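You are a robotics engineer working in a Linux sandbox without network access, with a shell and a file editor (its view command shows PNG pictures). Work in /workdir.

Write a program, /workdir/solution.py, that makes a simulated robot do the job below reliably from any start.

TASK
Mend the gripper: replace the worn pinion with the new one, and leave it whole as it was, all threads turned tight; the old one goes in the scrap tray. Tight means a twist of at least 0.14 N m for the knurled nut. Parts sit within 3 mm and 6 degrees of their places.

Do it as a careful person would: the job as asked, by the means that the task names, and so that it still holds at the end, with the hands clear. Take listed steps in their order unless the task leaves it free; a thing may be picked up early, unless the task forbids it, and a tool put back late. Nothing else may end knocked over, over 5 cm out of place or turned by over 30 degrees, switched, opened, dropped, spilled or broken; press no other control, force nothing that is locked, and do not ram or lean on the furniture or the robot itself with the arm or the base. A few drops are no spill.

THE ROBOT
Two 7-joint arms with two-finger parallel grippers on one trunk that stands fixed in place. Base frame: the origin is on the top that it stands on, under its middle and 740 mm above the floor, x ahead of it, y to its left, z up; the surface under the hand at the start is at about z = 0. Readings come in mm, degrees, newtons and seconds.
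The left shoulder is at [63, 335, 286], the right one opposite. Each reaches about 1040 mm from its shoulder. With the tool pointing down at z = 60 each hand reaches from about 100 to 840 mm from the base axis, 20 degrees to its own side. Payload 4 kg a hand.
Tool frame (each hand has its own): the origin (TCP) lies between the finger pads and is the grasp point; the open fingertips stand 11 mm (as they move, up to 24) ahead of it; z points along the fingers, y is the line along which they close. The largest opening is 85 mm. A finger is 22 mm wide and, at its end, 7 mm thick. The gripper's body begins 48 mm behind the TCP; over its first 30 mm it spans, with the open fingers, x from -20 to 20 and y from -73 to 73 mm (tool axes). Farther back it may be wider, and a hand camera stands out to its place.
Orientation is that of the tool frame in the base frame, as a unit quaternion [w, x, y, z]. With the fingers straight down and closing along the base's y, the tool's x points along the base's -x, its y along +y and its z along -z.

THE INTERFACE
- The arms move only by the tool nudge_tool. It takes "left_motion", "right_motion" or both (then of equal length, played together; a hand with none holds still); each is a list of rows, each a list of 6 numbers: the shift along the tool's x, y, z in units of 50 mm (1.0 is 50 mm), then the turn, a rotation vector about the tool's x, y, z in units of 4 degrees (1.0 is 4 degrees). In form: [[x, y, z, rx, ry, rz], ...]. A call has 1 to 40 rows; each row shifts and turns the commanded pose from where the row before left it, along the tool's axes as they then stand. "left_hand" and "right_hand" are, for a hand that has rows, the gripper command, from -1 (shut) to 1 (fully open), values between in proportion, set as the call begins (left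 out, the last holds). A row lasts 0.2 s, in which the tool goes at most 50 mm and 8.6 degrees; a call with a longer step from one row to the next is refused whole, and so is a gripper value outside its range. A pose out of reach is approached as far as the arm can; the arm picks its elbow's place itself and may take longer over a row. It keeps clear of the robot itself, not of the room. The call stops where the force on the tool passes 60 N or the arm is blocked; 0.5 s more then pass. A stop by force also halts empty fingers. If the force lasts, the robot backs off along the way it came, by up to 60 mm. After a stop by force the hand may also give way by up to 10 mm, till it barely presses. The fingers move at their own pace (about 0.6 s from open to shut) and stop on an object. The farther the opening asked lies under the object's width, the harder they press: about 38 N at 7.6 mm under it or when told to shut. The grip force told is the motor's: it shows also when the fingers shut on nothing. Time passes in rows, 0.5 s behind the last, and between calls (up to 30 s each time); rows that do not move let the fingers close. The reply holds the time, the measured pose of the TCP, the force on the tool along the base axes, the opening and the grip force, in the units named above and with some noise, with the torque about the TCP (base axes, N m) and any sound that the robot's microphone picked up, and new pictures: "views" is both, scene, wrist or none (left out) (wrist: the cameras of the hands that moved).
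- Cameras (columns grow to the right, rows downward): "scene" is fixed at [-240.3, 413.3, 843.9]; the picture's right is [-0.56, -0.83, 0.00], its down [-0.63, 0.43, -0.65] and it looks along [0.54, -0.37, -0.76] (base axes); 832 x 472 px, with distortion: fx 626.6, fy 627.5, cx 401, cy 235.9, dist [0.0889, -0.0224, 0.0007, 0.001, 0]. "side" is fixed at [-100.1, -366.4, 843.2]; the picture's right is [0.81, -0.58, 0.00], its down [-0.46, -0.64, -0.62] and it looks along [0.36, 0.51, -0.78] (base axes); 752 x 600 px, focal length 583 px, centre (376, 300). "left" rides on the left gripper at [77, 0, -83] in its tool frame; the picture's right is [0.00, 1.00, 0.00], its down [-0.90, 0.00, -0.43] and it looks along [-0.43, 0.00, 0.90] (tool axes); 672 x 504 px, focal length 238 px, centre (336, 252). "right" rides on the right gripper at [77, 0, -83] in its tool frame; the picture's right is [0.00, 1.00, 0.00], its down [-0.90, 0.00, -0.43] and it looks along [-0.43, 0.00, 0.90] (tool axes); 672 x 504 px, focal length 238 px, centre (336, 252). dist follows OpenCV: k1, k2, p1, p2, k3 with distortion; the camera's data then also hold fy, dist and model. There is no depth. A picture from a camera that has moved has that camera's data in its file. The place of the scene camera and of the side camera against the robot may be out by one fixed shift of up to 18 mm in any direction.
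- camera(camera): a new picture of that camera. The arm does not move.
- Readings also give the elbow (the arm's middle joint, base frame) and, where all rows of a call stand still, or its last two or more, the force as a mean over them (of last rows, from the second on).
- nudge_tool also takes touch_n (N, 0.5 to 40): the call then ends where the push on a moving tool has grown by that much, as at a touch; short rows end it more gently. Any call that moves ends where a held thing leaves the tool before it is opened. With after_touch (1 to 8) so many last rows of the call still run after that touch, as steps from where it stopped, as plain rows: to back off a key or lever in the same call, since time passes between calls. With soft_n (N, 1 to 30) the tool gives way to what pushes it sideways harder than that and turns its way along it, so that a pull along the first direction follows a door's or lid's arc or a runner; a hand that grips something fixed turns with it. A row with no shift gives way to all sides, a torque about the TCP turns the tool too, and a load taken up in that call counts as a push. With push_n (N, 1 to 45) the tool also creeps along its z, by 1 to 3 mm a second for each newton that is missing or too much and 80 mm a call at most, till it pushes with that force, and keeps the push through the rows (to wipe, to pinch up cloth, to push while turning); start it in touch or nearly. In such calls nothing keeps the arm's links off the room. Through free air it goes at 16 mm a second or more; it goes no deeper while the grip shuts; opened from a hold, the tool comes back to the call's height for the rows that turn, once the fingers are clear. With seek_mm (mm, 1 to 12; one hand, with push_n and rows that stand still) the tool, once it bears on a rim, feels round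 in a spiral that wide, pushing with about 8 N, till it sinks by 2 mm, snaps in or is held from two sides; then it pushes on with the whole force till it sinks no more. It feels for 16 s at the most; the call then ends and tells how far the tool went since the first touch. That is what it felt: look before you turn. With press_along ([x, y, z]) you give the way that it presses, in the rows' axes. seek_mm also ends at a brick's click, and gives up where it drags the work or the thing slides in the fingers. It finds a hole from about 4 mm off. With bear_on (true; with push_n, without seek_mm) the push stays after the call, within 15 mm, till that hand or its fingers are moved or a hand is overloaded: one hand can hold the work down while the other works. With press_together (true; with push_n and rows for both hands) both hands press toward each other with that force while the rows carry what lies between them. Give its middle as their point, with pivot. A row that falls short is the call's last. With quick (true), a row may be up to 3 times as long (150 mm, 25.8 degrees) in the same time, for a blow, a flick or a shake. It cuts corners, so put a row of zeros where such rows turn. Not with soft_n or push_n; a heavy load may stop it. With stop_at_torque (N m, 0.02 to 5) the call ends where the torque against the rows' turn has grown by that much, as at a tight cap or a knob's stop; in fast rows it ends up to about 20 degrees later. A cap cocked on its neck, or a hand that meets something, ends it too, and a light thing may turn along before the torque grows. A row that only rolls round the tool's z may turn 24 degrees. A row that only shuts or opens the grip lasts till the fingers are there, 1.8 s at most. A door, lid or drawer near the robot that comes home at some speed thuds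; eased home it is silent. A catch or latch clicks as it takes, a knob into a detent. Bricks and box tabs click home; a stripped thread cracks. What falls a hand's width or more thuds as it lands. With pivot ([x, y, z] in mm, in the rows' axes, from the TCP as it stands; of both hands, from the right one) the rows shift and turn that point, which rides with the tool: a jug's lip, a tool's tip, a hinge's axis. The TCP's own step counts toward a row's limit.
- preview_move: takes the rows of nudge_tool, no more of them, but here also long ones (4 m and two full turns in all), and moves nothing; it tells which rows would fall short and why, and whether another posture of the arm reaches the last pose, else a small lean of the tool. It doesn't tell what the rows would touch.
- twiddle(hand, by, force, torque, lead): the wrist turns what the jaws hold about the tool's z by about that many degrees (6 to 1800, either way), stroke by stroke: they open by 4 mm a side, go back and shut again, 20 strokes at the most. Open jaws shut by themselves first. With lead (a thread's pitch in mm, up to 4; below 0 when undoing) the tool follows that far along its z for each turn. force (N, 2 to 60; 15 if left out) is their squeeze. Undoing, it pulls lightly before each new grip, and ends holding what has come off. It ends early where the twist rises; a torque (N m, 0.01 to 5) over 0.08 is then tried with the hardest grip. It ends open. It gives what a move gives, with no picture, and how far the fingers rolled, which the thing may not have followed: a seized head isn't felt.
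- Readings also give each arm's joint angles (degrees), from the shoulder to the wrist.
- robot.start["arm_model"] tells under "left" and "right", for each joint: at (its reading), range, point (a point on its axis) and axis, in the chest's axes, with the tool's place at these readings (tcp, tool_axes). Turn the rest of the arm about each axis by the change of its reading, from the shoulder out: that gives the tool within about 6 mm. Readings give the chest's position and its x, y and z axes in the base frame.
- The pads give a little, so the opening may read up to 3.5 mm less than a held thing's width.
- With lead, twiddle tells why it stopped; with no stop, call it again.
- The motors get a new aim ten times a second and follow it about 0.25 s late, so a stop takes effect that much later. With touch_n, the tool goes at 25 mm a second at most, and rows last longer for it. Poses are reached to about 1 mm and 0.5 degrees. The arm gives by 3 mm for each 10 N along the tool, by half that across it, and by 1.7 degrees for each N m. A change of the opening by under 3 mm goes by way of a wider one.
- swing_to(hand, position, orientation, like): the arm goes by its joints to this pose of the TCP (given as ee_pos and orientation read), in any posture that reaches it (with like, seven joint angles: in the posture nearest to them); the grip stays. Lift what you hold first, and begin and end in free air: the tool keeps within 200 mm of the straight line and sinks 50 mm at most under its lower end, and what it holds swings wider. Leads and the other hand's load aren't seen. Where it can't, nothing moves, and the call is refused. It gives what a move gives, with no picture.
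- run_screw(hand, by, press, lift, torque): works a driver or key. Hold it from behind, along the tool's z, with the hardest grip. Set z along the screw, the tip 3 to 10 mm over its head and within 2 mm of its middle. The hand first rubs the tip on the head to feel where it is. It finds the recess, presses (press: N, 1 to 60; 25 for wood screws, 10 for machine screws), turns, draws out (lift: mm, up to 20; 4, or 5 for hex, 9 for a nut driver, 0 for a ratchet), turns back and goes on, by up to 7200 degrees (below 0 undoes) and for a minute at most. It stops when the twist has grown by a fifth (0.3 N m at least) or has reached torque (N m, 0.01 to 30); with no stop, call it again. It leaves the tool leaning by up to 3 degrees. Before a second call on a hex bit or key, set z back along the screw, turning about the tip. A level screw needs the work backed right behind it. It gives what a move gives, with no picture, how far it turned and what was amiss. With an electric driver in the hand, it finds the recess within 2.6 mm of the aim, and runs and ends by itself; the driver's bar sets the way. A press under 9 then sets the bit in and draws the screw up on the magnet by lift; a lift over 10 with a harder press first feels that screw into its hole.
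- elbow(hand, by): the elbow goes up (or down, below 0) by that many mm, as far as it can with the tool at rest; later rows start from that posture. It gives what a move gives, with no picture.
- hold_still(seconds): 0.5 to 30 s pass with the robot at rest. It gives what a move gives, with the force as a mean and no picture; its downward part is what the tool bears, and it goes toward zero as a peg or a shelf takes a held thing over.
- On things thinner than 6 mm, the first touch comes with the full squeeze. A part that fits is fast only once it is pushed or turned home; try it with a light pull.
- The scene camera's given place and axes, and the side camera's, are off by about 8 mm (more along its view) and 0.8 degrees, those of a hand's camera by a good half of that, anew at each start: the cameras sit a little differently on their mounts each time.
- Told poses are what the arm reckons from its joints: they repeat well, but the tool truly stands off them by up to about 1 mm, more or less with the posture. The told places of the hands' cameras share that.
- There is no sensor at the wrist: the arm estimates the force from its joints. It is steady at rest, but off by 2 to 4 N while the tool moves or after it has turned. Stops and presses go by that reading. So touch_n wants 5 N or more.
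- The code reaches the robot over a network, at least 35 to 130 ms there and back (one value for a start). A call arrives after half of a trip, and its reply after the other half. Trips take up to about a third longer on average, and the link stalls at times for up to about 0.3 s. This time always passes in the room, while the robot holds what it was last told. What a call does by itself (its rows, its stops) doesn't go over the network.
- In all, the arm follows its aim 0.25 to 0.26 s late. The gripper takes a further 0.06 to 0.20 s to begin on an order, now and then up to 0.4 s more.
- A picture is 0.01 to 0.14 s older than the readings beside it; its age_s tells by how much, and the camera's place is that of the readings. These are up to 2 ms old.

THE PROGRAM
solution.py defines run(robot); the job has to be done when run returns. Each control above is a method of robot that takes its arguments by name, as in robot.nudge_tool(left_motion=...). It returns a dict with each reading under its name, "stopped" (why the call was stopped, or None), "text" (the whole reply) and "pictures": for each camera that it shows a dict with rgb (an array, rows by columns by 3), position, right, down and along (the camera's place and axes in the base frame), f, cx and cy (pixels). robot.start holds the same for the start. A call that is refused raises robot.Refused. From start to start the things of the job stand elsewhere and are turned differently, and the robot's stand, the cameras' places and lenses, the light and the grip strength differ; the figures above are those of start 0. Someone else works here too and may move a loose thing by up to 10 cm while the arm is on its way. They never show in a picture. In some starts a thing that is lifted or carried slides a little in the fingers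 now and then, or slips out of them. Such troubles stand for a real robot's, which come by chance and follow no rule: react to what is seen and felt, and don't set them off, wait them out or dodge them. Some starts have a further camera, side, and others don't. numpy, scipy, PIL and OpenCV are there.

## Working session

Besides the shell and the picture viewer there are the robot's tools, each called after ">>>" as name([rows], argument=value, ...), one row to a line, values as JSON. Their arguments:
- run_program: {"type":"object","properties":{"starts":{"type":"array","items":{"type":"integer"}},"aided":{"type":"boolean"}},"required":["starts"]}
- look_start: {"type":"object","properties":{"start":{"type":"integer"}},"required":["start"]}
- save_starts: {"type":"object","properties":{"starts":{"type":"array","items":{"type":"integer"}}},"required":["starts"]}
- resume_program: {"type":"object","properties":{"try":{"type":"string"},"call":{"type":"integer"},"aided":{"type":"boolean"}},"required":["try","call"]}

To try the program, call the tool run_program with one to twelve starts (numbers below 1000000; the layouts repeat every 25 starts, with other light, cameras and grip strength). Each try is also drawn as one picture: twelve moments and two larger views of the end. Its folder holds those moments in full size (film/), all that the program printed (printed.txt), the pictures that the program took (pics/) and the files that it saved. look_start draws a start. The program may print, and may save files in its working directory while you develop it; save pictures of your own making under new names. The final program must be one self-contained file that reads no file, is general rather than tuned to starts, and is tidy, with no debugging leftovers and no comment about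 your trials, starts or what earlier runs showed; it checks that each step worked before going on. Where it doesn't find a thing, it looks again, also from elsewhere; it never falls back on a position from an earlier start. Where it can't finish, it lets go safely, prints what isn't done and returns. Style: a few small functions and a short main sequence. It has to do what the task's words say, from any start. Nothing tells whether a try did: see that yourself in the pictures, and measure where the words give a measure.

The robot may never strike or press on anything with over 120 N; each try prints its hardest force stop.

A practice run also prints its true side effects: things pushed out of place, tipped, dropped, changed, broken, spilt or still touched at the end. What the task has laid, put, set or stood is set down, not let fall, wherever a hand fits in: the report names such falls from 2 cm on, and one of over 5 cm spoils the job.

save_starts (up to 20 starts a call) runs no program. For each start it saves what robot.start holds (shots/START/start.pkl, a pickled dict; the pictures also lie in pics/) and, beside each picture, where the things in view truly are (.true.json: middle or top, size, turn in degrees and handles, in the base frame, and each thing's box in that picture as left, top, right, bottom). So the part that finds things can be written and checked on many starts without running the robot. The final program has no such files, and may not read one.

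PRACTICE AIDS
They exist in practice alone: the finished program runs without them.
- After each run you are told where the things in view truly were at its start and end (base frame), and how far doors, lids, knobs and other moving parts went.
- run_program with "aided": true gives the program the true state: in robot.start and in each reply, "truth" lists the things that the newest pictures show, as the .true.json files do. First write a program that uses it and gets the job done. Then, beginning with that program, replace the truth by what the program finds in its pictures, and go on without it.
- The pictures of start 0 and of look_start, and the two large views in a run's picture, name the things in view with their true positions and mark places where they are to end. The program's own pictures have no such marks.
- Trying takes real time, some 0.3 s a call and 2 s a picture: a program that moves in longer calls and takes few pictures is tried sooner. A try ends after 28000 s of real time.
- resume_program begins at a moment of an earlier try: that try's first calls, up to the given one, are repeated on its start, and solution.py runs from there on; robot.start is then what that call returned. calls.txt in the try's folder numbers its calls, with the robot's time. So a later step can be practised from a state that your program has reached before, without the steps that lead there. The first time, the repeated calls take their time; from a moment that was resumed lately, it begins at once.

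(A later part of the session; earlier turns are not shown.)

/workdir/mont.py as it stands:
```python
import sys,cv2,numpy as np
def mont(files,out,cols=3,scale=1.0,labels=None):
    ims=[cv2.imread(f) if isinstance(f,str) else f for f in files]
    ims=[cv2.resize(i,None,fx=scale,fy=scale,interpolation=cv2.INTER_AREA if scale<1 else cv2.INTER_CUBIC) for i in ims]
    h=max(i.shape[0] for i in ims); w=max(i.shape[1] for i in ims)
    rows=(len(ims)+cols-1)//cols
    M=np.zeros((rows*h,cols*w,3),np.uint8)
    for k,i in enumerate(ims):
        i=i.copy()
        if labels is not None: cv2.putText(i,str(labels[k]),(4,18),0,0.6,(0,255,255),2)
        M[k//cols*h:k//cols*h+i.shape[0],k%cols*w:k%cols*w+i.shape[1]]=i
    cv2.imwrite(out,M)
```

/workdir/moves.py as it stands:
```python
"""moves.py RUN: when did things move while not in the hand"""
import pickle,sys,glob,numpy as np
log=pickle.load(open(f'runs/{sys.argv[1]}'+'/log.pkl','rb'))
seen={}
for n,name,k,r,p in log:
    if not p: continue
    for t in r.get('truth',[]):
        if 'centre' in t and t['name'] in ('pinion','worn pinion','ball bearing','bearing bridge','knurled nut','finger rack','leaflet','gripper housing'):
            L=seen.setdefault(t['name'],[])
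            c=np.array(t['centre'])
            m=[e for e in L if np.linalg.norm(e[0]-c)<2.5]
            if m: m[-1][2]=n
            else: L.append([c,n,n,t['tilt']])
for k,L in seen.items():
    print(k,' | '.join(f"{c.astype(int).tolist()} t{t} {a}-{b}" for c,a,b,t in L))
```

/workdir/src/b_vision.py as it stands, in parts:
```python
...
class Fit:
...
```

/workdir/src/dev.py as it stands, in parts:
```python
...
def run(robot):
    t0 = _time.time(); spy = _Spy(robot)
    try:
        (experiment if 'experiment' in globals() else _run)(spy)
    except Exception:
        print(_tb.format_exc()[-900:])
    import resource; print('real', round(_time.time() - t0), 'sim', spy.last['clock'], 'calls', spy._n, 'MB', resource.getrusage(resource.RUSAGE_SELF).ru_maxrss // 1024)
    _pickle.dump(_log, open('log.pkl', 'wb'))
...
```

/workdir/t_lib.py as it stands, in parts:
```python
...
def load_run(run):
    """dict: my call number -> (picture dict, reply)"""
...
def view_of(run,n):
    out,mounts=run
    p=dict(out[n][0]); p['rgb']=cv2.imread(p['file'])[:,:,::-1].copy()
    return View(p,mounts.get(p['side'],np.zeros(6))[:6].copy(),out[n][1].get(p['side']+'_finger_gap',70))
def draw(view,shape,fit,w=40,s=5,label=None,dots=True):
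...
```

>>> run_program(starts=[21,22,23,24,4,7,8,10,12], aided=true)

```text
start 21: the program ran to its end; ended at 2946 s after 1010 calls; force stops 0; side effects: none; picture: runs/020_start21/film.png
truly, at the start (base frame, mm): gripper housing middle [174.0, 123.0, 34.0], turned -73.0 degrees; finger rack middle [170.0, 112.0, 52.0], turned -73.0 degrees; finger rack middle [177.0, 135.0, 52.0], turned 107.0 degrees; pinion middle [289.0, 203.0, 11.0], turned -98.0 degrees; bearing bridge middle [174.0, 123.0, 61.0], turned -73.0 degrees; knurled nut middle [138.0, 112.0, 73.0], turned -73.0 degrees; knurled nut middle [209.0, 134.0, 73.0], turned -73.0 degrees; worn pinion middle [174.0, 123.0, 37.0], turned -73.0 degrees; scrap tray top [200.0, -170.0, 4.0], turned 90.0 degrees; leaflet middle [475.0, 48.0, 133.0], turned -82.0 degrees; spares dish middle [200.0, 320.0, 8.0], turned -90.0 degrees; scrap tray middle [200.0, -170.0, 8.0], turned -90.0 degrees
truly, at the end (base frame, mm): gripper housing middle [174.0, 123.0, 34.0], turned -73.0 degrees; finger rack middle [171.0, 112.0, 52.0], turned -73.0 degrees; finger rack middle [177.0, 135.0, 52.0], turned 108.0 degrees; pinion middle [253.0, -60.0, 14.0], turned -30.0 degrees; ball bearing middle [308.0, -22.0, 4.0], turned -90.0 degrees; bearing bridge middle [230.0, 40.0, 18.0], turned -50.0 degrees; knurled nut middle [282.0, 132.0, 15.0], turned -174.0 degrees; knurled nut middle [219.0, -6.0, 15.0], turned -156.0 degrees; worn pinion middle [214.0, -156.0, 15.0], turned -111.0 degrees; scrap tray top [200.0, -170.0, 4.0], turned 90.0 degrees; scrap tray middle [200.0, -170.0, 8.0], turned -90.0 degrees; leaflet middle [475.0, 48.0, 133.0], turned -82.0 degrees; spares dish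 middle [200.0, 320.0, 8.0], turned -90.0 degrees
The bridge: dropped on purpose.
The new pinion: dropped on purpose.
The new pinion: it does not stand up.
The new pinion: it does not stand up.
The new pinion: it does not stand up.
The new pinion: it does not stand up.
solution.py", line 1056, in set_down
    locate(bench, piece)
    ~~~~~~^^^^^^^^^^^^^^
  File "solution.py", line 848, in locate
    fit = measure(bench, piece, guess, views)
  File "solution.py", line 813, in measure
    look_at(bench, blob, views)
    ~~~~~~~^^^^^^^^^^^^^^^^^^^^
  File "solution.py", line 774, in look_at
    views.append(bench.look())
                 ~~~~~~~~~~^^
  File "solution.py", line 585, in look
    self.views = self.views[-3:] + [self.hand.look()]
                                    ~~~~~~~~~~~~~~^^
  File "solution.py", line 360, in look
    return View(self.robot.camera(camera=self.side)["pictures"][self.side], self.mount, self.read("finger_gap"))
                ~~~~~~~~~~~~~~~~~^^^^^^^^^^^^^^^^^^
  File "solution.py", line 1297, in call
    self._late = True; raise KeyError('WATCHDOG')
                       ^^^^^^^^^^^^^^^^^^^^^^^^^^
KeyError: 'WATCHDOG'

real 4503 sim 2946.4 calls 1011 MB 224

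start 22: the program ran to its end; ended at 2232 s after 907 calls; force stops 0; side effects: none; picture: runs/020_start22/film.png
truly, at the start (base frame, mm): gripper housing middle [156.0, 58.0, 34.0], turned -71.0 degrees; finger rack middle [153.0, 47.0, 52.0], turned -71.0 degrees; finger rack middle [159.0, 70.0, 52.0], turned 109.0 degrees; pinion middle [189.0, 204.0, 11.0], turned -140.0 degrees; bearing bridge middle [156.0, 58.0, 61.0], turned -71.0 degrees; knurled nut middle [121.0, 46.0, 73.0], turned -71.0 degrees; knurled nut middle [191.0, 70.0, 73.0], turned -71.0 degrees; worn pinion middle [156.0, 58.0, 37.0], turned -71.0 degrees; scrap tray top [200.0, -170.0, 4.0], turned 90.0 degrees; leaflet middle [413.0, 200.0, 133.0], turned -85.0 degrees; scrap tray middle [200.0, -170.0, 8.0], turned -90.0 degrees; spares dish middle [200.0, 320.0, 8.0], turned -90.0 degrees
truly, at the end (base frame, mm): gripper housing middle [156.0, 58.0, 34.0], turned -71.0 degrees; finger rack middle [152.0, 48.0, 52.0], turned -71.0 degrees; finger rack middle [160.0, 67.0, 52.0], turned 109.0 degrees; pinion middle [156.0, 58.0, 37.0], turned -174.0 degrees; bearing bridge middle [155.0, 57.0, 61.0], turned -71.0 degrees; knurled nut middle [121.0, 46.0, 73.0], turned 170.0 degrees; knurled nut middle [191.0, 70.0, 73.0], turned 2.0 degrees; worn pinion middle [217.0, -158.0, 15.0], turned 0.0 degrees; scrap tray top [200.0, -170.0, 4.0], turned 90.0 degrees; leaflet middle [413.0, 200.0, 133.0], turned -85.0 degrees; spares dish middle [200.0, 320.0, 8.0], turned -90.0 degrees
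The first nut: dropped on purpose.
The second nut: dropped on purpose.
The worn pinion: dropped on purpose.
The worn pinion: it slipped out of the fingers.
The first nut: the fingers did not close on it.
real 3654 sim 2231.5 calls 907 MB 223

start 23: the program ran to its end; ended at 1179 s after 528 calls; force stops 0; side effects: none; picture: runs/020_start23/film.png
truly, at the start (base frame, mm): gripper housing middle [177.0, 88.0, 34.0], turned -60.0 degrees; finger rack middle [177.0, 76.0, 52.0], turned -60.0 degrees; finger rack middle [178.0, 100.0, 52.0], turned 120.0 degrees; pinion middle [21.0, 152.0, 11.0], turned -54.0 degrees; bearing bridge middle [177.0, 88.0, 61.0], turned -60.0 degrees; knurled nut middle [145.0, 70.0, 73.0], turned -60.0 degrees; knurled nut middle [210.0, 106.0, 73.0], turned -60.0 degrees; worn pinion middle [177.0, 88.0, 37.0], turned -60.0 degrees; scrap tray top [200.0, -170.0, 4.0], turned 90.0 degrees; leaflet middle [437.0, -3.0, 133.0], turned -83.0 degrees; scrap tray middle [200.0, -170.0, 8.0], turned -90.0 degrees; spares dish middle [200.0, 320.0, 8.0], turned -90.0 degrees
truly, at the end (base frame, mm): gripper housing middle [177.0, 88.0, 34.0], turned -60.0 degrees; finger rack middle [179.0, 70.0, 52.0], turned -60.0 degrees; finger rack middle [175.0, 104.0, 52.0], turned 120.0 degrees; pinion middle [161.0, 112.0, 41.0], turned 119.0 degrees; ball bearing middle [251.0, 217.0, 4.0], turned -88.0 degrees; bearing bridge middle [341.0, -300.0, 9.0], turned 120.0 degrees; knurled nut middle [227.0, 156.0, 10.0], turned -74.0 degrees; knurled nut middle [243.0, -32.0, 15.0], turned -135.0 degrees; worn pinion middle [214.0, -157.0, 15.0], turned -65.0 degrees; scrap tray top [200.0, -170.0, 4.0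], turned 90.0 degrees; spares dish middle [200.0, 320.0, 8.0], turned -90.0 degrees
The first nut: dropped on purpose.
The bridge: dropped on purpose.
The bridge: the right hand did not get where it was sent.
The bridge: the fingers met something on their way down.
The new pinion: dropped on purpose.
Stopped, because the new pinion was not found. Not done: fit in the new pinion, fit in the bearing, fit in the bridge, screw on the first nut, screw on the second nut.
real 2208 sim 1178.9 calls 528 MB 224

start 24: the program ran to its end; ended at 832 s after 346 calls; force stops 0; side effects: none; picture: runs/020_start24/film.png
truly, at the start (base frame, mm): gripper housing middle [177.0, 44.0, 34.0], turned -126.0 degrees; finger rack middle [165.0, 40.0, 52.0], turned -126.0 degrees; finger rack middle [188.0, 48.0, 52.0], turned 54.0 degrees; pinion middle [287.0, 322.0, 11.0], turned -159.0 degrees; bearing bridge middle [177.0, 44.0, 61.0], turned -126.0 degrees; knurled nut middle [147.0, 66.0, 73.0], turned -126.0 degrees; knurled nut middle [206.0, 22.0, 73.0], turned -126.0 degrees; worn pinion middle [177.0, 44.0, 37.0], turned -126.0 degrees; scrap tray top [200.0, -170.0, 4.0], turned 90.0 degrees; leaflet middle [446.0, 53.0, 133.0], turned -78.0 degrees; scrap tray middle [200.0, -170.0, 8.0], turned -90.0 degrees; spares dish middle [200.0, 320.0, 8.0], turned -90.0 degrees
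truly, at the end (base frame, mm): gripper housing middle [177.0, 44.0, 34.0], turned -126.0 degrees; finger rack middle [166.0, 40.0, 52.0], turned -126.0 degrees; finger rack middle [188.0, 48.0, 52.0], turned 54.0 degrees; pinion middle [258.0, -29.0, 11.0], turned -110.0 degrees; ball bearing middle [182.0, 195.0, 4.0], turned -136.0 degrees; bearing bridge middle [233.0, -56.0, 9.0], turned -157.0 degrees; knurled nut middle [120.0, 150.0, 15.0], turned 168.0 degrees; knurled nut middle [242.0, 165.0, 15.0], turned 174.0 degrees; worn pinion middle [184.0, -204.0, 16.0], turned 71.0 degrees; scrap tray top [186.0, -169.0, 4.0], turned 90.0 degrees; spares dish middle [200.0, 320.0, 8.0], turned -90.0 degrees
The new pinion: dropped on purpose.
The bridge: it slipped out of the fingers.
The worn pinion: dropped on purpose.
The worn pinion: the fingers met something on their way down.
The worn pinion: it slipped out of the fingers.
The worn pinion: the fingers met something on their way down.
The worn pinion: the hands cannot get at it.
The worn pinion: the fingers did not close on it.
The worn pinion: the fingers met something on their way down.
The worn pinion: the fingers met something on their way down.
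Stopped, because the worn pinion gives trouble again and again. Not done: scrap the worn pinion, fit in the new pinion, fit in the bearing, fit in the bridge, screw on the first nut, screw on the second nut.
real 1658 sim 832.5 calls 346 MB 223

start 4: the program ran to its end; ended at 1233 s after 595 calls; force stops 0; side effects: none; picture: runs/020_start4/film.png
truly, at the start (base frame, mm): gripper housing middle [238.0, 39.0, 34.0], turned -74.0 degrees; finger rack middle [234.0, 28.0, 52.0], turned -74.0 degrees; finger rack middle [241.0, 51.0, 52.0], turned 106.0 degrees; pinion middle [124.0, 96.0, 11.0], turned 12.0 degrees; bearing bridge middle [238.0, 39.0, 61.0], turned -74.0 degrees; knurled nut middle [202.0, 29.0, 73.0], turned -74.0 degrees; knurled nut middle [273.0, 49.0, 73.0], turned -74.0 degrees; worn pinion middle [238.0, 39.0, 37.0], turned -74.0 degrees; scrap tray top [200.0, -170.0, 4.0], turned 90.0 degrees; leaflet middle [464.0, 52.0, 133.0], turned -94.0 degrees; scrap tray middle [200.0, -170.0, 8.0], turned -90.0 degrees; spares dish middle [200.0, 320.0, 8.0], turned -90.0 degrees
truly, at the end (base frame, mm): gripper housing middle [237.0, 40.0, 34.0], turned -75.0 degrees; finger rack middle [232.0, 30.0, 52.0], turned -75.0 degrees; finger rack middle [241.0, 50.0, 52.0], turned 105.0 degrees; pinion middle [237.0, 39.0, 37.0], turned 6.0 degrees; bearing bridge middle [236.0, 40.0, 61.0], turned -75.0 degrees; knurled nut middle [201.0, 30.0, 73.0], turned 130.0 degrees; knurled nut middle [273.0, 49.0, 73.0], turned -55.0 degrees; worn pinion middle [214.0, -159.0, 15.0], turned 113.0 degrees; scrap tray top [200.0, -170.0, 4.0], turned 90.0 degrees; spares dish middle [200.0, 320.0, 8.0], turned -90.0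 degrees
The second nut: dropped on purpose.
The worn pinion: dropped on purpose.
The first nut: dropped on purpose.
real 2478 sim 1233.4 calls 595 MB 223

start 7: the program ran to its end; ended at 1490 s after 524 calls; force stops 0; side effects: none; picture: runs/020_start7/film.png
truly, at the start (base frame, mm): gripper housing middle [162.0, -32.0, 34.0], turned -66.0 degrees; finger rack middle [160.0, -43.0, 52.0], turned -66.0 degrees; finger rack middle [163.0, -20.0, 52.0], turned 114.0 degrees; pinion middle [284.0, 146.0, 11.0], turned -23.0 degrees; bearing bridge middle [162.0, -32.0, 61.0], turned -66.0 degrees; knurled nut middle [128.0, -47.0, 73.0], turned -66.0 degrees; knurled nut middle [195.0, -16.0, 73.0], turned -66.0 degrees; worn pinion middle [162.0, -32.0, 37.0], turned -66.0 degrees; scrap tray top [200.0, -270.0, 4.0], turned 90.0 degrees; leaflet middle [460.0, -59.0, 133.0], turned -80.0 degrees
truly, at the end (base frame, mm): gripper housing middle [162.0, -32.0, 34.0], turned -66.0 degrees; finger rack middle [277.0, -146.0, 26.0], turned -105.0 degrees; finger rack middle [162.0, -16.0, 52.0], turned 114.0 degrees; pinion middle [284.0, 146.0, 11.0], turned -23.0 degrees; ball bearing middle [157.0, -3.0, 38.0], turned 34.0 degrees; bearing bridge middle [296.0, -147.0, 16.0], turned -95.0 degrees; knurled nut middle [258.0, 14.0, 15.0], turned -151.0 degrees; knurled nut middle [153.0, 78.0, 11.0], turned -160.0 degrees; worn pinion middle [163.0, -32.0, 37.0], turned -37.0 degrees; scrap tray top [200.0, -270.0, 4.0], turned 90.0 degrees; scrap tray middle [200.0, -270.0, 8.0], turned -90.0 degrees; spares dish middle [200.0, 220.0, 8.0], turned -90.0 degrees
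The second nut: dropped on purpose.
The bridge: dropped on purpose.
The bridge: the fingers met something on their way down.
The bridge: the fingers met something on their way down.
The bridge: the fingers met something on their way down.
The bridge: the fingers met something on their way down.
The bridge: the hands cannot get at it.
The bearing: the fingers did not close on it.
The bearing: the fingers met something on their way down.
The bearing: the hands cannot get at it.
The bearing: the fingers did not close on it.
The bearing: the hands cannot get at it.
The bearing: the fingers did not close on it.
The bearing: the fingers did not close on it.
The bearing: the fingers met something on their way down.
Stopped, because the bearing gives trouble again and again. Not done: take off the bearing, scrap the worn pinion, fit in the new pinion, fit in the bearing, fit in the bridge, screw on the first nut, screw on the second nut.
real 2728 sim 1489.6 calls 524 MB 223

start 8: the program ran to its end; ended at 790 s after 421 calls; force stops 0; side effects: none; picture: runs/020_start8/film.png
truly, at the start (base frame, mm): gripper housing middle [192.0, 58.0, 34.0], turned -117.0 degrees; finger rack middle [182.0, 52.0, 52.0], turned -117.0 degrees; finger rack middle [202.0, 63.0, 52.0], turned 63.0 degrees; pinion middle [26.0, 106.0, 11.0], turned 90.0 degrees; bearing bridge middle [192.0, 58.0, 61.0], turned -117.0 degrees; knurled nut middle [159.0, 74.0, 73.0], turned -117.0 degrees; knurled nut middle [225.0, 41.0, 73.0], turned -117.0 degrees; worn pinion middle [192.0, 58.0, 37.0], turned -117.0 degrees; scrap tray top [200.0, -170.0, 4.0], turned 90.0 degrees; leaflet middle [457.0, -12.0, 133.0], turned -100.0 degrees; scrap tray middle [200.0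, -170.0, 8.0], turned -90.0 degrees; spares dish middle [200.0, 320.0, 8.0], turned -90.0 degrees
truly, at the end (base frame, mm): gripper housing middle [192.0, 57.0, 34.0], turned -117.0 degrees; finger rack middle [180.0, 49.0, 52.0], turned -117.0 degrees; finger rack middle [204.0, 66.0, 52.0], turned 64.0 degrees; pinion middle [193.0, 58.0, 37.0], turned 76.0 degrees; bearing bridge middle [192.0, 58.0, 61.0], turned -117.0 degrees; knurled nut middle [159.0, 74.0, 73.0], turned 168.0 degrees; knurled nut middle [225.0, 40.0, 73.0], turned 142.0 degrees; worn pinion middle [215.0, -156.0, 15.0], turned -82.0 degrees; scrap tray top [200.0, -170.0, 4.0], turned 90.0 degrees; spares dish middle [200.0, 320.0, 8.0], turned -90.0 degrees
The bridge: dropped on purpose.
The bearing: dropped on purpose.
The worn pinion: dropped on purpose.
real 1506 sim 790.1 calls 421 MB 223

start 10: the program ran to its end; ended at 974 s after 366 calls; force stops 0; side effects: none; picture: runs/020_start10/film.png
truly, at the start (base frame, mm): gripper housing middle [211.0, 74.0, 34.0], turned -108.0 degrees; finger rack middle [202.0, 66.0, 52.0], turned -108.0 degrees; finger rack middle [221.0, 81.0, 52.0], turned 72.0 degrees; pinion middle [116.0, 221.0, 11.0], turned -149.0 degrees; bearing bridge middle [211.0, 74.0, 61.0], turned -108.0 degrees; knurled nut middle [176.0, 85.0, 73.0], turned -108.0 degrees; knurled nut middle [247.0, 63.0, 73.0], turned -108.0 degrees; worn pinion middle [211.0, 74.0, 37.0], turned -108.0 degrees; scrap tray top [200.0, -170.0, 4.0], turned 90.0 degrees; leaflet middle [448.0, 11.0, 133.0], turned -103.0 degrees; scrap tray middle [200.0, -170.0, 8.0], turned -90.0 degrees; spares dish middle [200.0, 320.0, 8.0], turned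 -90.0 degrees
truly, at the end (base frame, mm): gripper housing middle [212.0, 74.0, 34.0], turned -108.0 degrees; finger rack middle [202.0, 66.0, 52.0], turned -108.0 degrees; finger rack middle [221.0, 82.0, 52.0], turned 72.0 degrees; pinion middle [116.0, 221.0, 11.0], turned -149.0 degrees; ball bearing middle [215.0, 98.0, 39.0], turned 65.0 degrees; bearing bridge middle [341.0, -303.0, 9.0], turned -150.0 degrees; knurled nut middle [92.0, 125.0, 11.0], turned -65.0 degrees; knurled nut middle [253.0, 204.0, 15.0], turned -177.0 degrees; worn pinion middle [211.0, 74.0, 37.0], turned -106.0 degrees; scrap tray top [200.0, -170.0, 4.0], turned 90.0 degrees; spares dish middle [200.0, 320.0, 8.0], turned -90.0 degrees
The first nut: dropped on purpose.
The bearing: dropped on purpose.
The bearing: the fingers did not close on it.
The bearing: the hands cannot get at it.
The bearing: the hands cannot get at it.
The bearing: the fingers did not close on it.
The bearing: the fingers met something on their way down.
The bearing: the hands cannot get at it.
The bearing: the hands cannot get at it.
Stopped, because the bearing gives trouble again and again. Not done: take off the bearing, scrap the worn pinion, fit in the new pinion, fit in the bearing, fit in the bridge, screw on the first nut, screw on the second nut.
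real 1976 sim 973.5 calls 366 MB 224

start 12: the program ran to its end; ended at 1008 s after 515 calls; force stops 0; side effects: none; picture: runs/020_start12/film.png
truly, at the start (base frame, mm): gripper housing middle [166.0, 21.0, 34.0], turned -60.0 degrees; finger rack middle [166.0, 9.0, 52.0], turned -60.0 degrees; finger rack middle [167.0, 33.0, 52.0], turned 120.0 degrees; pinion middle [130.0, 185.0, 15.0], turned 16.0 degrees; bearing bridge middle [166.0, 21.0, 61.0], turned -60.0 degrees; knurled nut middle [134.0, 2.0, 73.0], turned -60.0 degrees; knurled nut middle [199.0, 39.0, 73.0], turned -60.0 degrees; worn pinion middle [166.0, 21.0, 37.0], turned -60.0 degrees; scrap tray top [200.0, -270.0, 4.0], turned 90.0 degrees; leaflet middle [425.0, -24.0, 133.0], turned -81.0 degrees; scrap tray middle [200.0, -270.0, 8.0], turned -90.0 degrees; spares dish middle [153.0, 226.0, 8.0], turned -90.0 degrees
truly, at the end (base frame, mm): gripper housing middle [167.0, 21.0, 34.0], turned -60.0 degrees; finger rack middle [166.0, 8.0, 52.0], turned -61.0 degrees; finger rack middle [168.0, 33.0, 52.0], turned 120.0 degrees; pinion middle [167.0, 21.0, 37.0], turned 28.0 degrees; ball bearing middle [166.0, 21.0, 52.0], turned -58.0 degrees; bearing bridge middle [172.0, -6.0, 53.0], turned 119.0 degrees; knurled nut middle [233.0, 122.0, 15.0], turned -130.0 degrees; knurled nut middle [233.0, -98.0, 15.0], turned -135.0 degrees; worn pinion middle [218.0, -265.0, 15.0], turned -141.0 degrees; scrap tray top [200.0, -270.0, 4.0], turned 90.0 degrees; scrap tray middle [200.0, -270.0, 8.0], turned -90.0 degrees
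The bridge: dropped on purpose.
The bridge: the right hand did not get where it was sent.
Stopped, because the bridge was not found. Not done: fit in the bridge, screw on the first nut, screw on the second nut.
real 1893 sim 1007.7 calls 515 MB 223
```

```bash
cd /workdir; for s in 21 22 23 24 4 7 8 10 12; do echo "== $s"; grep "INJECT\|PHASE\|slide_on new" runs/020_start$s/trace.txt | cut -c1-130; done
```

```text
== 21
   # PHASE 0
   # INJECT bridge [215.78, 68.46, 121.3] [23.44, -64.75, 121.3]
   # PHASE 8
   # INJECT new pinion [216.32, 161.32, 115.9] [51.72, 23.71, 115.9]
== 22
   # PHASE -10
   # INJECT first nut [168.02, 66.16, 138.8] [14.46, 3.05, 138.8]
   # INJECT second nut [200.61, 70.88, 117.7] [46.8, -3.15, 117.7]
   # INJECT worn pinion [160.64, 27.86, 127.06] [-5.04, -30.75, 127.06]
   # PHASE -10
   # slide_on new pinion [155.32, 58.39, 61.9, -100.92, 0.0, 0.0] 29.6
== 23
   # PHASE 15
   # INJECT first nut [210.76, 144.32, 137.8] [56.62, 32.94, 137.8]
   # INJECT bridge [189.05, 65.1, 121.1] [-1.62, -24.98, 121.1]
   # PHASE -10
   # INJECT new pinion [173.59, 90.25, 113.0] [-2.52, 4.53, 113.0]
== 24
   # PHASE 15
   # INJECT new pinion [258.2, -28.62, 74.2] [109.16, -10.81, 74.2]
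   # PHASE 0
   # INJECT worn pinion [220.56, -162.37, 80.74] [157.52, -141.07, 80.74]
== 4
   # PHASE 15
   # INJECT second nut [272.76, 77.39, 118.1] [44.23, 27.62, 118.1]
   # INJECT worn pinion [227.72, 0.28, 126.98] [-19.87, -34.56, 126.98]
   # PHASE 12
   # slide_on new pinion [237.49, 38.58, 62.1, -104.43, 0.0, 0.0] -0.2
   # INJECT first nut [203.34, 36.04, 119.3] [-33.75, 6.43, 119.3]
== 7
   # PHASE 8
   # INJECT second nut [216.15, 16.12, 119.1] [69.04, 21.67, 119.1]
   # INJECT bridge [184.62, -49.79, 121.8] [13.27, -25.53, 121.8]
== 8
   # PHASE 15
   # INJECT bridge [214.12, 87.41, 121.1] [6.56, 36.55, 121.1]
   # INJECT bearing [254.89, -52.82, 62.1] [106.8, -69.65, 62.1]
   # INJECT worn pinion [195.83, 28.9, 126.18] [16.96, -23.87, 126.18]
   # PHASE 12
   # slide_on new pinion [191.61, 58.08, 61.9, -87.14, 0.0, 0.0] 9.6
== 10
   # PHASE -10
   # INJECT first nut [165.2, 109.77, 119.0] [-55.08, 20.33, 119.0]
   # INJECT bearing [210.89, 78.7, 114.8] [-2.05, 4.82, 114.8]
== 12
   # PHASE 12
   # PHASE 15
   # slide_on new pinion [166.59, 20.71, 61.74, -90.16, 0.0, 0.0] 9.56
   # INJECT bridge [161.26, 14.11, 121.6] [-7.84, -2.96, 121.6]
```

```bash
cd /workdir && grep "# locate new\|# set_down new" runs/020_start21/trace.txt | cut -c1-190 | head -24
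```

```text
   # locate new pinion [291.87, 199.94, 22.0] [289.76, 203.23, 21.81] 100.53 0.0 0.58 TRUE [289.0, 203.0, 11.0] yaw -98.0 tilt 0
   # locate new pinion [289.76, 203.23, 22.0] [289.82, 203.41, 21.98] -8.49 0.0 0.57 TRUE [289.0, 203.0, 11.0] yaw -98.0 tilt 0
   # locate new pinion [173.89, 123.18, 55.6] [173.89, 123.18, 55.6] 17.25 0.0 None TRUE [262.0, 176.0, 12.0] yaw -68.0 tilt 116
   # locate new pinion [263.11, 176.54, 22.0] [252.77, 173.47, 6.62] -80.47 116.0 0.3 TRUE [262.0, 176.0, 12.0] yaw -68.0 tilt 116
   # set_down new pinion [254.0, -58.0, 0.0] 0.11
   # locate new pinion [254.0, -58.0, 22.0] [248.0, -68.64, 12.82] -30.29 90.0 0.29 TRUE [253.0, -59.0, 14.0] yaw -30.0 tilt 90
   # locate new pinion [248.0, -68.64, 13.47] [247.82, -68.67, 13.05] -30.29 90.0 0.31 TRUE [253.0, -59.0, 14.0] yaw -30.0 tilt 90
   # set_down new pinion [254.0, -58.0, 0.0] 0.0
   # locate new pinion [254.0, -58.0, 22.0] [247.88, -68.44, 13.16] -30.39 90.0 0.31 TRUE [253.0, -58.0, 14.0] yaw -30.0 tilt 90
   # locate new pinion [247.88, -68.44, 13.47] [247.92, -68.31, 12.75] -30.46 90.0 0.3 TRUE [253.0, -58.0, 14.0] yaw -30.0 tilt 90
   # set_down new pinion [254.0, -58.0, 0.0] -0.2
   # locate new pinion [254.0, -58.0, 22.0] [247.37, -68.72, 12.85] -29.25 90.0 0.3 TRUE [253.0, -59.0, 14.0] yaw -29.0 tilt 90
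   # locate new pinion [247.37, -68.72, 13.4] [247.42, -68.48, 13.12] -29.46 90.0 0.3 TRUE [253.0, -59.0, 14.0] yaw -29.0 tilt 90
   # set_down new pinion [254.0, -58.0, 0.0] -0.3
   # locate new pinion [254.0, -58.0, 22.0] [247.88, -68.47, 12.86] -29.45 90.0 0.3 TRUE [253.0, -58.0, 14.0] yaw -29.0 tilt 90
   # locate new pinion [247.88, -68.47, 13.4] [247.69, -68.62, 12.93] -29.67 90.0 0.31 TRUE [253.0, -58.0, 14.0] yaw -29.0 tilt 90
   # set_down new pinion [254.0, -58.0, 0.0] -0.3
   # locate new pinion [254.0, -58.0, 22.0] [247.59, -68.14, 13.13] -30.28 90.0 0.3 TRUE [253.0, -58.0, 14.0] yaw -30.0 tilt 90
   # locate new pinion [247.59, -68.14, 13.47] [247.34, -68.14, 13.0] -30.53 90.0 0.3 TRUE [253.0, -58.0, 14.0] yaw -30.0 tilt 90
   # set_down new pinion [254.0, -58.0, 0.0] 0.4
   # locate new pinion [254.0, -58.0, 22.0] [248.31, -68.27, 12.81] -29.66 90.0 0.31 TRUE [254.0, -58.0, 14.0] yaw -29.0 tilt 90
   # locate new pinion [248.31, -68.27, 13.47] [248.41, -68.19, 13.25] -29.75 90.0 0.3 TRUE [254.0, -58.0, 14.0] yaw -29.0 tilt 90
   # set_down new pinion [254.0, -58.0, 0.0] 0.2
   # locate new pinion [254.0, -58.0, 22.0] [247.8, -69.29, 12.75] -30.89 90.0 0.29 TRUE [254.0, -59.0, 14.0] yaw -30.0 tilt 90
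```

```bash
cd /workdir && grep -n "set_down new" runs/020_start21/trace.txt | head -3; n=$(grep -n "set_down new" runs/020_start21/trace.txt | sed -n 2p | cut -d: -f1); sed -n "$((n-32)),$((n+3))p" runs/020_start21/trace.txt | grep -v camer | cut -c1-200
```

```text
292:   # set_down new pinion [254.0, -58.0, 0.0] 0.11
335:   # set_down new pinion [254.0, -58.0, 0.0] 0.0
378:   # set_down new pinion [254.0, -58.0, 0.0] -0.2
   # upright new pinion [250.76, -63.86, 17.67] 0.0 0.18
   # blob [256.5, -58.0, 18.0] 0.9800000190734863
256 previ r15  every row is in reach
257 nudge r31 {'right_hand': 0.65} t538.5 [257.8,-58.0,72.4] [-15.1,-0.1,0.4] F[-2.4,1.3,-3.8] Mz0.18 g70.5/0.1 J[21,36,-46,125,44,37,66]
   # fallen [248.0, -68.64, 12.82] [-0.5, -0.86, 0.0] 0.29
   # fallen [265.97, -64.74, -3.11] [0.53, -0.34, -0.77] 0.25
   # locate new pinion [254.0, -58.0, 22.0] [248.0, -68.64, 12.82] -30.29 90.0 0.29 TRUE [253.0, -59.0, 14.0] yaw -30.0 tilt 90
259 previ r7  every row is in reach
260 nudge r15 {'right_hand': 0.65} t571.6 [249.2,-68.6,67.8] [-119.9,0.0,0.0] F[-0.8,0.0,-1.1] Mz-0.09 g70.5/0.1 J[41,28,-16,128,17,26,-11]
262 previ r8  every row is in reach
263 nudge r9 {'right_hand': 0.65} t574.6 [249.2,-68.3,68.2] [119.7,-0.2,-0.1] F[0.3,0.6,-1.4] Mz-0.16 g70.5/0.0 J[67,27,18,129,-18,26,-95]
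   # upright new pinion [247.95, -68.52, 13.39] 90.0 0.29
   # blob [255.5, -58.64, 20.5] 0.9399999976158142
265 previ r15  every row is in reach
266 nudge r31 {'right_hand': 0.65} t583.0 [256.0,-57.6,75.5] [-14.9,-0.1,0.0] F[-3.4,0.3,-4.2] Mz0.19 g70.5/0.0 J[21,36,-47,124,44,38,67]
   # fallen [247.82, -68.67, 13.05] [-0.5, -0.86, 0.0] 0.31
   # fallen [247.91, -68.67, 13.06] [-0.5, -0.87, 0.01] 0.31
   # locate new pinion [248.0, -68.64, 13.47] [247.82, -68.67, 13.05] -30.29 90.0 0.31 TRUE [253.0, -59.0, 14.0] yaw -30.0 tilt 90
268 previ r10  every row is in reach
269 nudge r18 {'right_hand': -0.11} t615.6 [255.7,-56.8,58.6] [-120.2,10.3,0.1] F[-0.4,1.8,0.6] Mz-0.05 g38.4/0.1 J[48,27,-7,136,16,8,-10]
270 nudge r2  t616.6 [255.2,-55.6,57.7] [-120.2,9.8,0.1] F[0.5,1.5,0.0] Mz-0.06 g38.4/0.1 J[48,27,-7,135,16,8,-10]
271 nudge r7 {'touch_n': 8} t618.6 [254.8,-55.8,32.3] [-120.2,9.8,0.1] F[0.2,-0.7,-1.4] Mz0.0 g38.4/0.1 J[51,32,-3,137,17,2,-11]
272 nudge r1 {'right_hand': -0.58} t620.3 [254.8,-55.8,32.2] [-120.2,9.8,0.1] F[-0.6,-0.5,-1.8] Mz-0.01 g26.7/32.5 J[51,32,-3,137,17,2,-11] <pinion rel[-6.7,0.0,17.3] tilt90>
273 nudge r5 {'touch_n': 15} t621.9 [255.2,-55.8,52.4] [-120.2,9.9,0.1] F[-0.2,-0.7,1.7] Mz-0.1 g26.7/31.9 J[49,28,-6,136,16,7,-10] <pinion rel[-5.6,0.0,17.7] tilt90>
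274 previ r4  every row is in reach
275 nudge r4  t623.9 [254.7,-56.0,50.6] [-120.1,9.8,0.1] F[1.0,-0.5,2.2] Mz0.01 g26.7/32.3 J[49,28,-6,136,17,7,-10] <pinion rel[-6.6,0.0,17.7] tilt90>
276 nudge r2  t624.9 [254.7,-56.0,50.3] [-120.2,9.8,0.1] F[0.4,-0.1,1.9] Mz-0.06 g26.7/32.1 J[49,28,-6,136,17,6,-10] <pinion rel[-6.5,0.0,17.5] tilt90>
277 nudge r12 {'touch_n': 5} t627.7 [255.1,-55.8,32.2] [-120.2,9.8,0.1] F[-2.5,0.6,-0.8] Mz0.02 g26.7/31.9 J[51,32,-3,137,17,2,-11] STOP stopped in row 11 (right hand): the force on the tool changed b
   # set_down new pinion [254.0, -58.0, 0.0] 0.0
278 nudge r1 {'right_hand': -0.14} t629.2 [255.1,-55.8,32.2] [-120.1,10.3,0.3] F[-2.0,0.4,-2.1] Mz0.02 g36.9/0.1 J[52,32,-2,137,17,1,-11]
279 nudge r4  t630.6 [254.8,-55.2,77.9] [-120.1,10.3,0.3] F[-1.1,-1.9,-1.7] Mz-0.12 g36.9/0.1 J[46,24,-10,135,15,12,-9]
```

```bash
cd /workdir && for s in 8 12 22; do n=$(grep -n "slide_on new" runs/020_start$s/trace.txt | cut -d: -f1); sed -n "$((n-2)),$((n+9))p" runs/020_start$s/trace.txt | grep -v camer | sed 's/ J\[[^]]*\]//' | cut -c1-260; python moves.py 020_start$s | grep rack; done
```

```text
   # in_hand True
258 nudge r20 {'touch_n': 6.0} t441.5 [191.2,57.8,71.5] [-87.4,0.2,0.0] F[0.7,-0.5,0.2] Mz-0.23 g15.7/29.6 STOP stopped in row 16 (right hand): the force on the tool changed by as much as was asked; the commanded pose now  <pinion rel[-0.9,0.8,24.5] tilt1>
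   # slide_on new pinion [191.61, 58.08, 61.9, -87.14, 0.0, 0.0] 9.6
259 nudge r3 {'push_n': 7,'seek_mm': 3} t445.1 [191.8,58.6,61.5] [-87.4,0.3,0.0] F[-1.2,-1.5,0.9] Mz-0.19 g15.4/29.0 STOP stopped in row 3 (right hand): it sank and bears again,or is held from two sides; the commanded pose is now t !the right tool went since t
260 nudge r1 {'right_hand': -0.39} t446.6 [191.8,58.6,61.4] [-87.4,0.3,0.0] F[-0.7,-1.3,1.4] Mz-0.15 g26.2/0.2
261 nudge r4  t448.0 [191.7,58.4,106.3] [-87.4,0.3,0.0] F[0.1,0.1,-0.2] Mz-0.32 g26.2/0.1
   # seen_at new pinion [191.62, 57.88, 48.0] [0.63, 0.27, 0.0] 0.32 TRUE [192.0, 58.0, 37.0] yaw 76.0 tilt 0
263 previ r5  every row is in reach
264 nudge r10 {'right_hand': 0.65} t451.6 [255.3,-51.6,61.5] [-119.9,0.1,-0.1] F[0.2,0.4,0.4] Mz-0.16 g70.1/0.0
266 previ r9  every row is in reach
finger rack [182, 52, 52] t0 7-257 | [202, 63, 52] t0 7-257 | [180, 49, 52] t0 262-418 | [204, 66, 52] t0 262-418
   # in_hand True
212 nudge r20 {'touch_n': 6.0} t384.9 [166.9,20.3,71.3] [-90.5,0.2,-0.0] F[-2.4,0.5,1.9] Mz0.13 g15.1/29.5 STOP stopped in row 15 (right hand): the force on the tool changed by as much as was asked; the commanded pose now  <pinion rel[-0.4,0.1,24.3] tilt0>
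   # slide_on new pinion [166.59, 20.71, 61.74, -90.16, 0.0, 0.0] 9.56
213 nudge r3 {'push_n': 7,'seek_mm': 3} t391.2 [165.8,20.2,71.4] [-90.9,0.4,0.6] F[-2.2,-0.5,2.5] Mz-0.03 g14.8/28.9 STOP stopped in row 3 (right hand): it sank and bears again,or is held from two sides; the commanded pose is now t !the right tool went since t
214 nudge r4  t392.5 [166.4,21.2,75.1] [-83.4,-0.2,-0.0] F[-3.2,1.3,-0.6] Mz0.06 g14.8/29.0 <pinion rel[-0.2,0.6,24.1] tilt1>
215 nudge r9 {'touch_n': 6.0} t394.9 [167.0,21.1,61.2] [-83.4,-0.2,-0.0] F[3.0,-0.2,2.6] Mz0.13 g14.8/28.5 STOP stopped in row 9 (right hand): the force on the tool changed by as much as was asked; the commanded pose now l <pinion rel[-0.0,-0.0,24.2] tilt1>
216 nudge r1 {'right_hand': -0.39} t396.1 [167.0,21.1,61.1] [-83.4,-0.2,-0.0] F[3.2,-0.4,1.5] Mz0.11 g26.0/0.0
217 nudge r4  t397.4 [166.4,20.5,106.0] [-83.4,-0.2,-0.0] F[2.8,-0.9,0.3] Mz-0.01 g26.0/0.1
   # seen_at new pinion [166.59, 20.58, 48.0] [1.26, 0.1, 0.0] 0.29 TRUE [167.0, 21.0, 37.0] yaw 27.0 tilt 0
219 previ r7  every row is in reach
220 nudge r10 {'right_hand': 0.65} t401.0 [276.2,-150.1,61.3] [-120.0,0.0,-0.3] F[1.9,0.9,2.3] Mz0.03 g70.5/0.1
finger rack [166, 9, 52] t0 7-510 | [167, 33, 52] t0 7-510
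   # in_hand True
618 nudge r20 {'touch_n': 6.0} t1409.4 [154.5,58.2,91.5] [-100.9,-0.5,0.2] F[-1.1,-2.6,3.1] Mz0.05 g16.1/36.5 STOP stopped in row 5 (right hand): the force on the tool changed by as much as was asked; the commanded pose now l <pinion rel[1.3,1.2,24.5] tilt0>
   # slide_on new pinion [155.32, 58.39, 61.9, -100.92, 0.0, 0.0] 29.6
619 nudge r3 {'push_n': 7,'seek_mm': 3} t1413.5 [154.0,57.4,71.5] [-100.7,1.6,0.9] F[-1.0,-1.2,0.5] Mz0.0 g15.6/35.7 STOP stopped in row 3 (right hand): it sank and bears again,or is held from two sides; the commanded pose is now t !the right tool went since t
620 nudge r5  t1415.0 [154.9,57.9,75.6] [-93.9,0.3,-0.3] F[-2.4,-3.7,-0.4] Mz0.02 g15.6/36.0 <pinion rel[0.0,1.2,24.6] tilt4>
621 nudge r9 {'touch_n': 6.0} t1416.4 [154.7,57.9,71.9] [-94.0,0.4,-0.3] F[-0.3,-0.9,1.5] Mz0.0 g15.6/35.3 STOP stopped in row 4 (right hand): the force on the tool changed by as much as was asked; the commanded pose now l <pinion rel[0.0,1.4,24.9] tilt3>
622 nudge r4  t1417.8 [154.8,57.7,75.6] [-107.8,0.1,-0.2] F[-3.0,-1.9,1.2] Mz0.02 g15.6/36.2 <pinion rel[0.9,2.1,24.6] tilt4>
623 nudge r9 {'touch_n': 6.0} t1420.2 [155.0,58.4,61.5] [-107.8,0.1,-0.2] F[-1.3,0.0,2.2] Mz-0.03 g14.7/33.6 STOP stopped in row 9 (right hand): the force on the tool changed by as much as was asked; the commanded pose now l <pinion rel[-0.1,1.2,24.5] tilt2>
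624 nudge r1 {'right_hand': -0.39} t1421.7 [155.0,58.4,61.5] [-107.8,0.1,-0.2] F[0.1,1.1,1.3] Mz-0.02 g26.0/0.0
625 nudge r4  t1423.1 [155.0,58.3,106.4] [-107.9,0.3,-0.1] F[-0.1,2.3,-0.3] Mz0.02 g26.0/0.1
   # seen_at new pinion [155.35, 58.56, 48.0] [-0.31, -1.09, 0.0] 0.38 TRUE [156.0, 58.0, 37.0] yaw -174.0 tilt 0
finger rack [153, 47, 52] t0 7-904 | [159, 70, 52] t0 7-297 | [160, 67, 52] t0 312-904
```

```bash
cd /workdir && cat > ev.sh <<'E'
#!/bin/bash
# ev.sh run [from] [to]: the notes, with the last call number
awk -v a=${2:-0} -v b=${3:-99999} '$1+0>0{n=$1} /#/&&n>=a&&n<=b{sub(/^ *# /,""); print n": "$0}' /workdir/runs/$1/trace.txt | grep -v ": lid\|: pull\|in_hand\|: tray\|: upright\|calibration" | sed -E 's/([0-9]\.[0-9][0-9])[0-9]+/\1/g; s/, /,/g' | cut -c1-${W:-170}
E
chmod +x ev.sh; echo 12; ./ev.sh 020_start12 245 330; echo 23; ./ev.sh 020_start23 330 460
```

```text
12
252: INJECT bridge [161.26,14.11,121.6] [-7.84,-2.96,121.6]
254: MISHAP bridge dropped on purpose
262: blob [173.87,0.86,55.5] 0.40
265: fallen [178.77,-8.54,65.25] [0.0,0.0,1.0] 0.13
265: fallen [173.08,-7.39,52.63] [-0.6,0.17,0.78] 0.17
265: locate bridge [166.37,20.86,51.6] [166.37,20.86,51.6] 29.68 0.0 None TRUE [172.0,-6.0,53.0] yaw 119.0 tilt 91
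265: guess bridge [193.91,-4.54,12.6] 39.99
271: blob [171.41,-2.04,55.5] 0.47
274: fallen [174.41,-14.9,62.89] [0.0,0.0,1.0] 0.15
274: fallen [175.34,-13.52,60.08] [0.3,-0.59,0.75] 0.21
274: locate bridge [193.91,-4.54,18.0] [193.91,-4.54,18.0] 27.35 0.0 None TRUE [172.0,-6.0,53.0] yaw 119.0 tilt 91
274: guess bridge [162.7,-36.05,12.6] 60.31
286: locate bridge [162.7,-36.05,18.0] [162.7,-36.05,18.0] 36.1 0.0 None TRUE [172.0,-6.0,53.0] yaw 119.0 tilt 91
286: guess bridge [282.74,248.66,12.6] 80.0
292: locate bridge [282.74,248.66,18.0] [282.74,248.66,18.0] 11.78 0.0 None TRUE [172.0,-6.0,53.0] yaw 119.0 tilt 91
295: guess bridge [158.57,-15.66,12.6] 68.33
301: blob [168.57,-10.66,45.5] 0.55
304: fallen [177.71,-15.14,44.71] [0.0,0.0,1.0] 0.15
304: fallen [178.09,-18.29,58.71] [0.45,-0.82,0.36] 0.24
304: locate bridge [158.57,-15.66,18.0] [158.57,-15.66,18.0] 28.86 0.0 None TRUE [172.0,-6.0,53.0] yaw 119.0 tilt 91
319: guess bridge [141.36,14.22,12.6] 72.85
325: locate bridge [141.36,14.22,18.0] [141.36,14.22,18.0] 28.47 0.0 None TRUE [172.0,-6.0,53.0] yaw 119.0 tilt 91
329: guess bridge [137.94,34.34,12.6] 54.25
23
331: fallen [179.94,57.09,63.23] [0.0,0.0,1.0] 0.15
331: fallen [172.64,65.97,60.42] [-0.46,0.58,0.67] 0.52
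331: locate bridge [172.87,65.97,60.38] [172.64,65.97,60.42] 38.82 47.61 0.52 TRUE [176.0,61.0,55.0] yaw -51.0 tilt 47
337: blob [177.64,55.97,53.0] 0.56
340: fallen [177.23,60.62,69.44] [0.0,0.0,1.0] 0.16
340: fallen [172.64,65.67,60.3] [-0.46,0.58,0.67] 0.52
340: locate bridge [172.64,65.97,60.42] [172.64,65.67,60.3] 38.83 47.79 0.52 TRUE [176.0,61.0,55.0] yaw -51.0 tilt 47
352: set_down bridge [340.0,-300.0,0.0] -0.9
355: seen_at bridge [340.0,-300.0,18.0] [1.39,0.21,0.0] 0.28 TRUE [341.0,-300.0,9.0] yaw 120.0 tilt 0
368: set_down bearing [252.0,218.0,0.0] 0.0
371: seen_at bearing [252.0,218.0,7.0] [-0.5,-0.71,0.0] 0.45 TRUE [251.0,217.0,4.0] yaw -88.0 tilt 0
384: set_down worn pinion [214.44,-158.0,4.0] -0.93
387: seen_at worn pinion [214.44,-158.0,26.0] [-0.32,0.66,0.0] 0.64 TRUE [214.0,-157.0,15.0] yaw -65.0 tilt 0
387: in_tray [np.float32(0.0),np.float32(0.85)]
393: locate new pinion [22.05,152.57,22.0] [21.72,152.49,22.21] 21.71 0.0 0.55 TRUE [21.0,152.0,11.0] yaw -54.0 tilt 0
393: PHASE -10
401: INJECT new pinion [173.59,90.25,113.0] [-2.52,4.53,113.0]
403: MISHAP new pinion dropped on purpose
417: locate new pinion [177.82,87.84,55.6] [177.82,87.84,55.6] -0.16 0.0 None TRUE [161.0,112.0,41.0] yaw 119.0 tilt 124
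417: guess new pinion [159.03,100.31,15.4] 100.69
423: blob [161.53,110.31,40.5] 0.88
426: fallen [163.35,102.31,49.17] [0.0,0.0,1.0] 0.15
426: fallen [159.16,113.89,57.52] [-0.2,-0.57,0.79] 0.1
426: locate new pinion [159.03,100.31,22.0] [159.03,100.31,22.0] -118.08 0.0 None TRUE [161.0,112.0,41.0] yaw 119.0 tilt 124
426: guess new pinion [172.84,119.38,15.4] 112.77
432: blob [167.84,109.38,48.0] 0.93
435: fallen [158.43,110.64,48.42] [-0.49,0.87,0.0] 0.15
435: fallen [175.25,107.71,44.01] [0.72,0.46,-0.51] 0.2
435: locate new pinion [172.84,119.38,22.0] [172.84,119.38,22.0] 88.35 0.0 None TRUE [161.0,112.0,41.0] yaw 119.0 tilt 124
435: guess new pinion [151.87,128.98,15.4] 115.29
447: locate new pinion [151.87,128.98,22.0] [151.87,128.98,22.0] -40.92 0.0 None TRUE [161.0,112.0,41.0] yaw 119.0 tilt 124
```

```bash
cd /workdir && cat > t_crop.py <<'E'
"""t_crop.py run:call:x,y,z ... : enlarged crops; the call is the first picture at or after it"""
from t_lib import *
ims=[]; runs={}
for a in sys.argv[1:]:
    r,n,p=a.split(':'); run=runs.setdefault(r,load_run(r)); n=min(k for k in run[0] if k>=int(n)); v=view_of(run,n)
    ims.append(draw(v,None,Fit(np.array(eval(p),float),np.eye(3)),w=70,s=2,dots=False,label=f'{r[4:]} {n}'))
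while len(ims)%4: ims.append(ims[0]*0)
cv2.imwrite('v/m.png',np.vstack([np.hstack(ims[i:i+4]) for i in range(0,len(ims),4)]))
E
python t_crop.py 020_start12:{259,262,265,301}:172,-6,53 020_start23:{420,423,426,432}:161,112,41 020_start10:{200,230,260,300}:215,98,39 020_start24:{250,280,310,335}:184,-204,16; W=150 ./ev.sh 020_start10 195 370 | grep -v "blob\|guess" | head -50
```

```text
195: seen_at bridge [340.0,-304.0,18.0] [1.02,0.87,0.0] 0.62 TRUE [341.0,-303.0,9.0] yaw -150.0 tilt 0
203: INJECT bearing [210.89,78.7,114.8] [-2.05,4.82,114.8]
205: MISHAP bearing dropped on purpose
216: fallen [282.71,116.99,12.27] [-0.95,0.3,0.0] 0.28
216: fallen [287.6,119.35,6.79] [0.96,-0.28,0.06] 0.32
216: locate bearing [245.49,123.23,7.0] [287.6,119.35,6.79] 54.03 86.84 0.32 TRUE [215.0,98.0,39.0] yaw 65.0 tilt 151
225: fallen [288.64,127.02,8.01] [0.99,-0.14,0.0] 0.22
225: fallen [269.28,125.04,24.16] [-0.28,-0.79,0.55] 0.29
225: locate bearing [287.6,119.35,6.79] [269.28,125.04,24.16] 49.49 56.64 0.29 TRUE [215.0,98.0,39.0] yaw 65.0 tilt 151
230: MISHAP bearing the fingers did not close on it
241: fallen [263.15,119.95,12.5] [-0.25,-0.97,0.0] 0.3
241: fallen [263.28,120.1,9.72] [-0.19,-0.98,-0.06] 0.32
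241: locate bearing [269.28,125.04,24.16] [263.15,119.95,12.5] -14.75 90.0 0.3 
250: fallen [268.72,128.32,1.71] [0.67,0.74,0.0] 0.22
250: fallen [276.6,132.08,4.17] [-0.88,0.3,0.36] 0.3
250: locate bearing [263.15,119.95,11.0] [276.6,132.08,4.17] 11.86 68.66 0.3 TRUE [215.0,98.0,39.0] yaw 65.0 tilt 151
250: MISHAP bearing the hands cannot get at it
261: fallen [266.32,126.85,2.74] [0.52,0.85,0.0] 0.2
261: fallen [266.96,126.89,22.83] [-0.3,-0.74,0.61] 0.22
261: locate bearing [276.6,132.08,4.17] [266.32,126.85,2.74] -31.52 90.0 0.2 TRUE [215.0,98.0,39.0] yaw 65.0 tilt 151
270: fallen [267.99,125.29,2.9] [0.31,0.95,0.0] 0.25
270: fallen [260.58,124.53,19.13] [-0.28,-0.77,0.58] 0.28
270: locate bearing [266.32,126.85,2.74] [267.99,125.29,2.9] -17.94 90.0 0.25 TRUE [215.0,98.0,39.0] yaw 65.0 tilt 151
270: MISHAP bearing the hands cannot get at it
281: fallen [269.0,125.09,3.31] [0.3,0.95,0.0] 0.23
281: fallen [281.49,124.77,2.51] [-0.88,0.27,0.38] 0.27
281: locate bearing [267.99,125.29,2.9] [281.49,124.77,2.51] -0.87 67.76 0.27 TRUE [215.0,98.0,39.0] yaw 65.0 tilt 151
290: fallen [268.44,117.58,11.51] [-0.51,-0.86,0.0] 0.18
290: fallen [266.64,126.4,23.18] [-0.25,-0.77,0.59] 0.3
290: locate bearing [281.49,124.77,2.51] [266.64,126.4,23.18] -6.74 53.57 0.3 TRUE [215.0,98.0,39.0] yaw 65.0 tilt 151
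295: MISHAP bearing the fingers did not close on it
306: fallen [257.58,128.83,4.18] [0.27,0.96,0.0] 0.35
306: fallen [257.7,129.38,4.0] [0.32,0.94,0.14] 0.33
306: locate bearing [266.64,126.4,23.18] [257.58,128.83,4.18] -15.87 90.0 0.35 
315: fallen [273.74,135.26,2.76] [-0.29,-0.96,0.0] 0.24
315: fallen [261.78,123.4,19.43] [-0.25,-0.81,0.53] 0.28
315: locate bearing [257.58,128.83,4.18] [261.78,123.4,19.43] -10.88 57.8 0.28 TRUE [215.0,98.0,39.0] yaw 65.0 tilt 151
320: MISHAP bearing the fingers met something on their way down
331: fallen [263.02,128.56,13.34] [0.29,0.96,0.0] 0.23
331: fallen [264.78,123.36,20.85] [-0.24,-0.86,0.45] 0.2
331: locate bearing [261.78,123.4,19.43] [263.02,128.56,13.34] -17.12 90.0 0.23 TRUE [215.0,98.0,39.0] yaw 65.0 tilt 152
340: fallen [267.06,125.87,4.8] [0.31,0.95,0.0] 0.42
340: fallen [267.2,125.96,5.26] [0.31,0.95,0.01] 0.41
340: locate bearing [263.02,128.56,13.34] [267.06,125.87,4.8] -18.16 90.0 0.42 
340: MISHAP bearing the hands cannot get at it
351: fallen [268.63,124.73,3.0] [0.3,0.95,0.0] 0.25
351: fallen [281.55,125.69,1.8] [-0.87,0.3,0.38] 0.28
351: locate bearing [267.06,125.87,4.8] [281.55,125.69,1.8] -1.47 67.64 0.28 TRUE [215.0,98.0,39.0] yaw 65.0 tilt 152
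360: fallen [260.82,127.63,2.4] [0.28,0.96,0.0] 0.32
360: fallen [259.76,128.48,2.83] [0.31,0.94,0.12] 0.28
```

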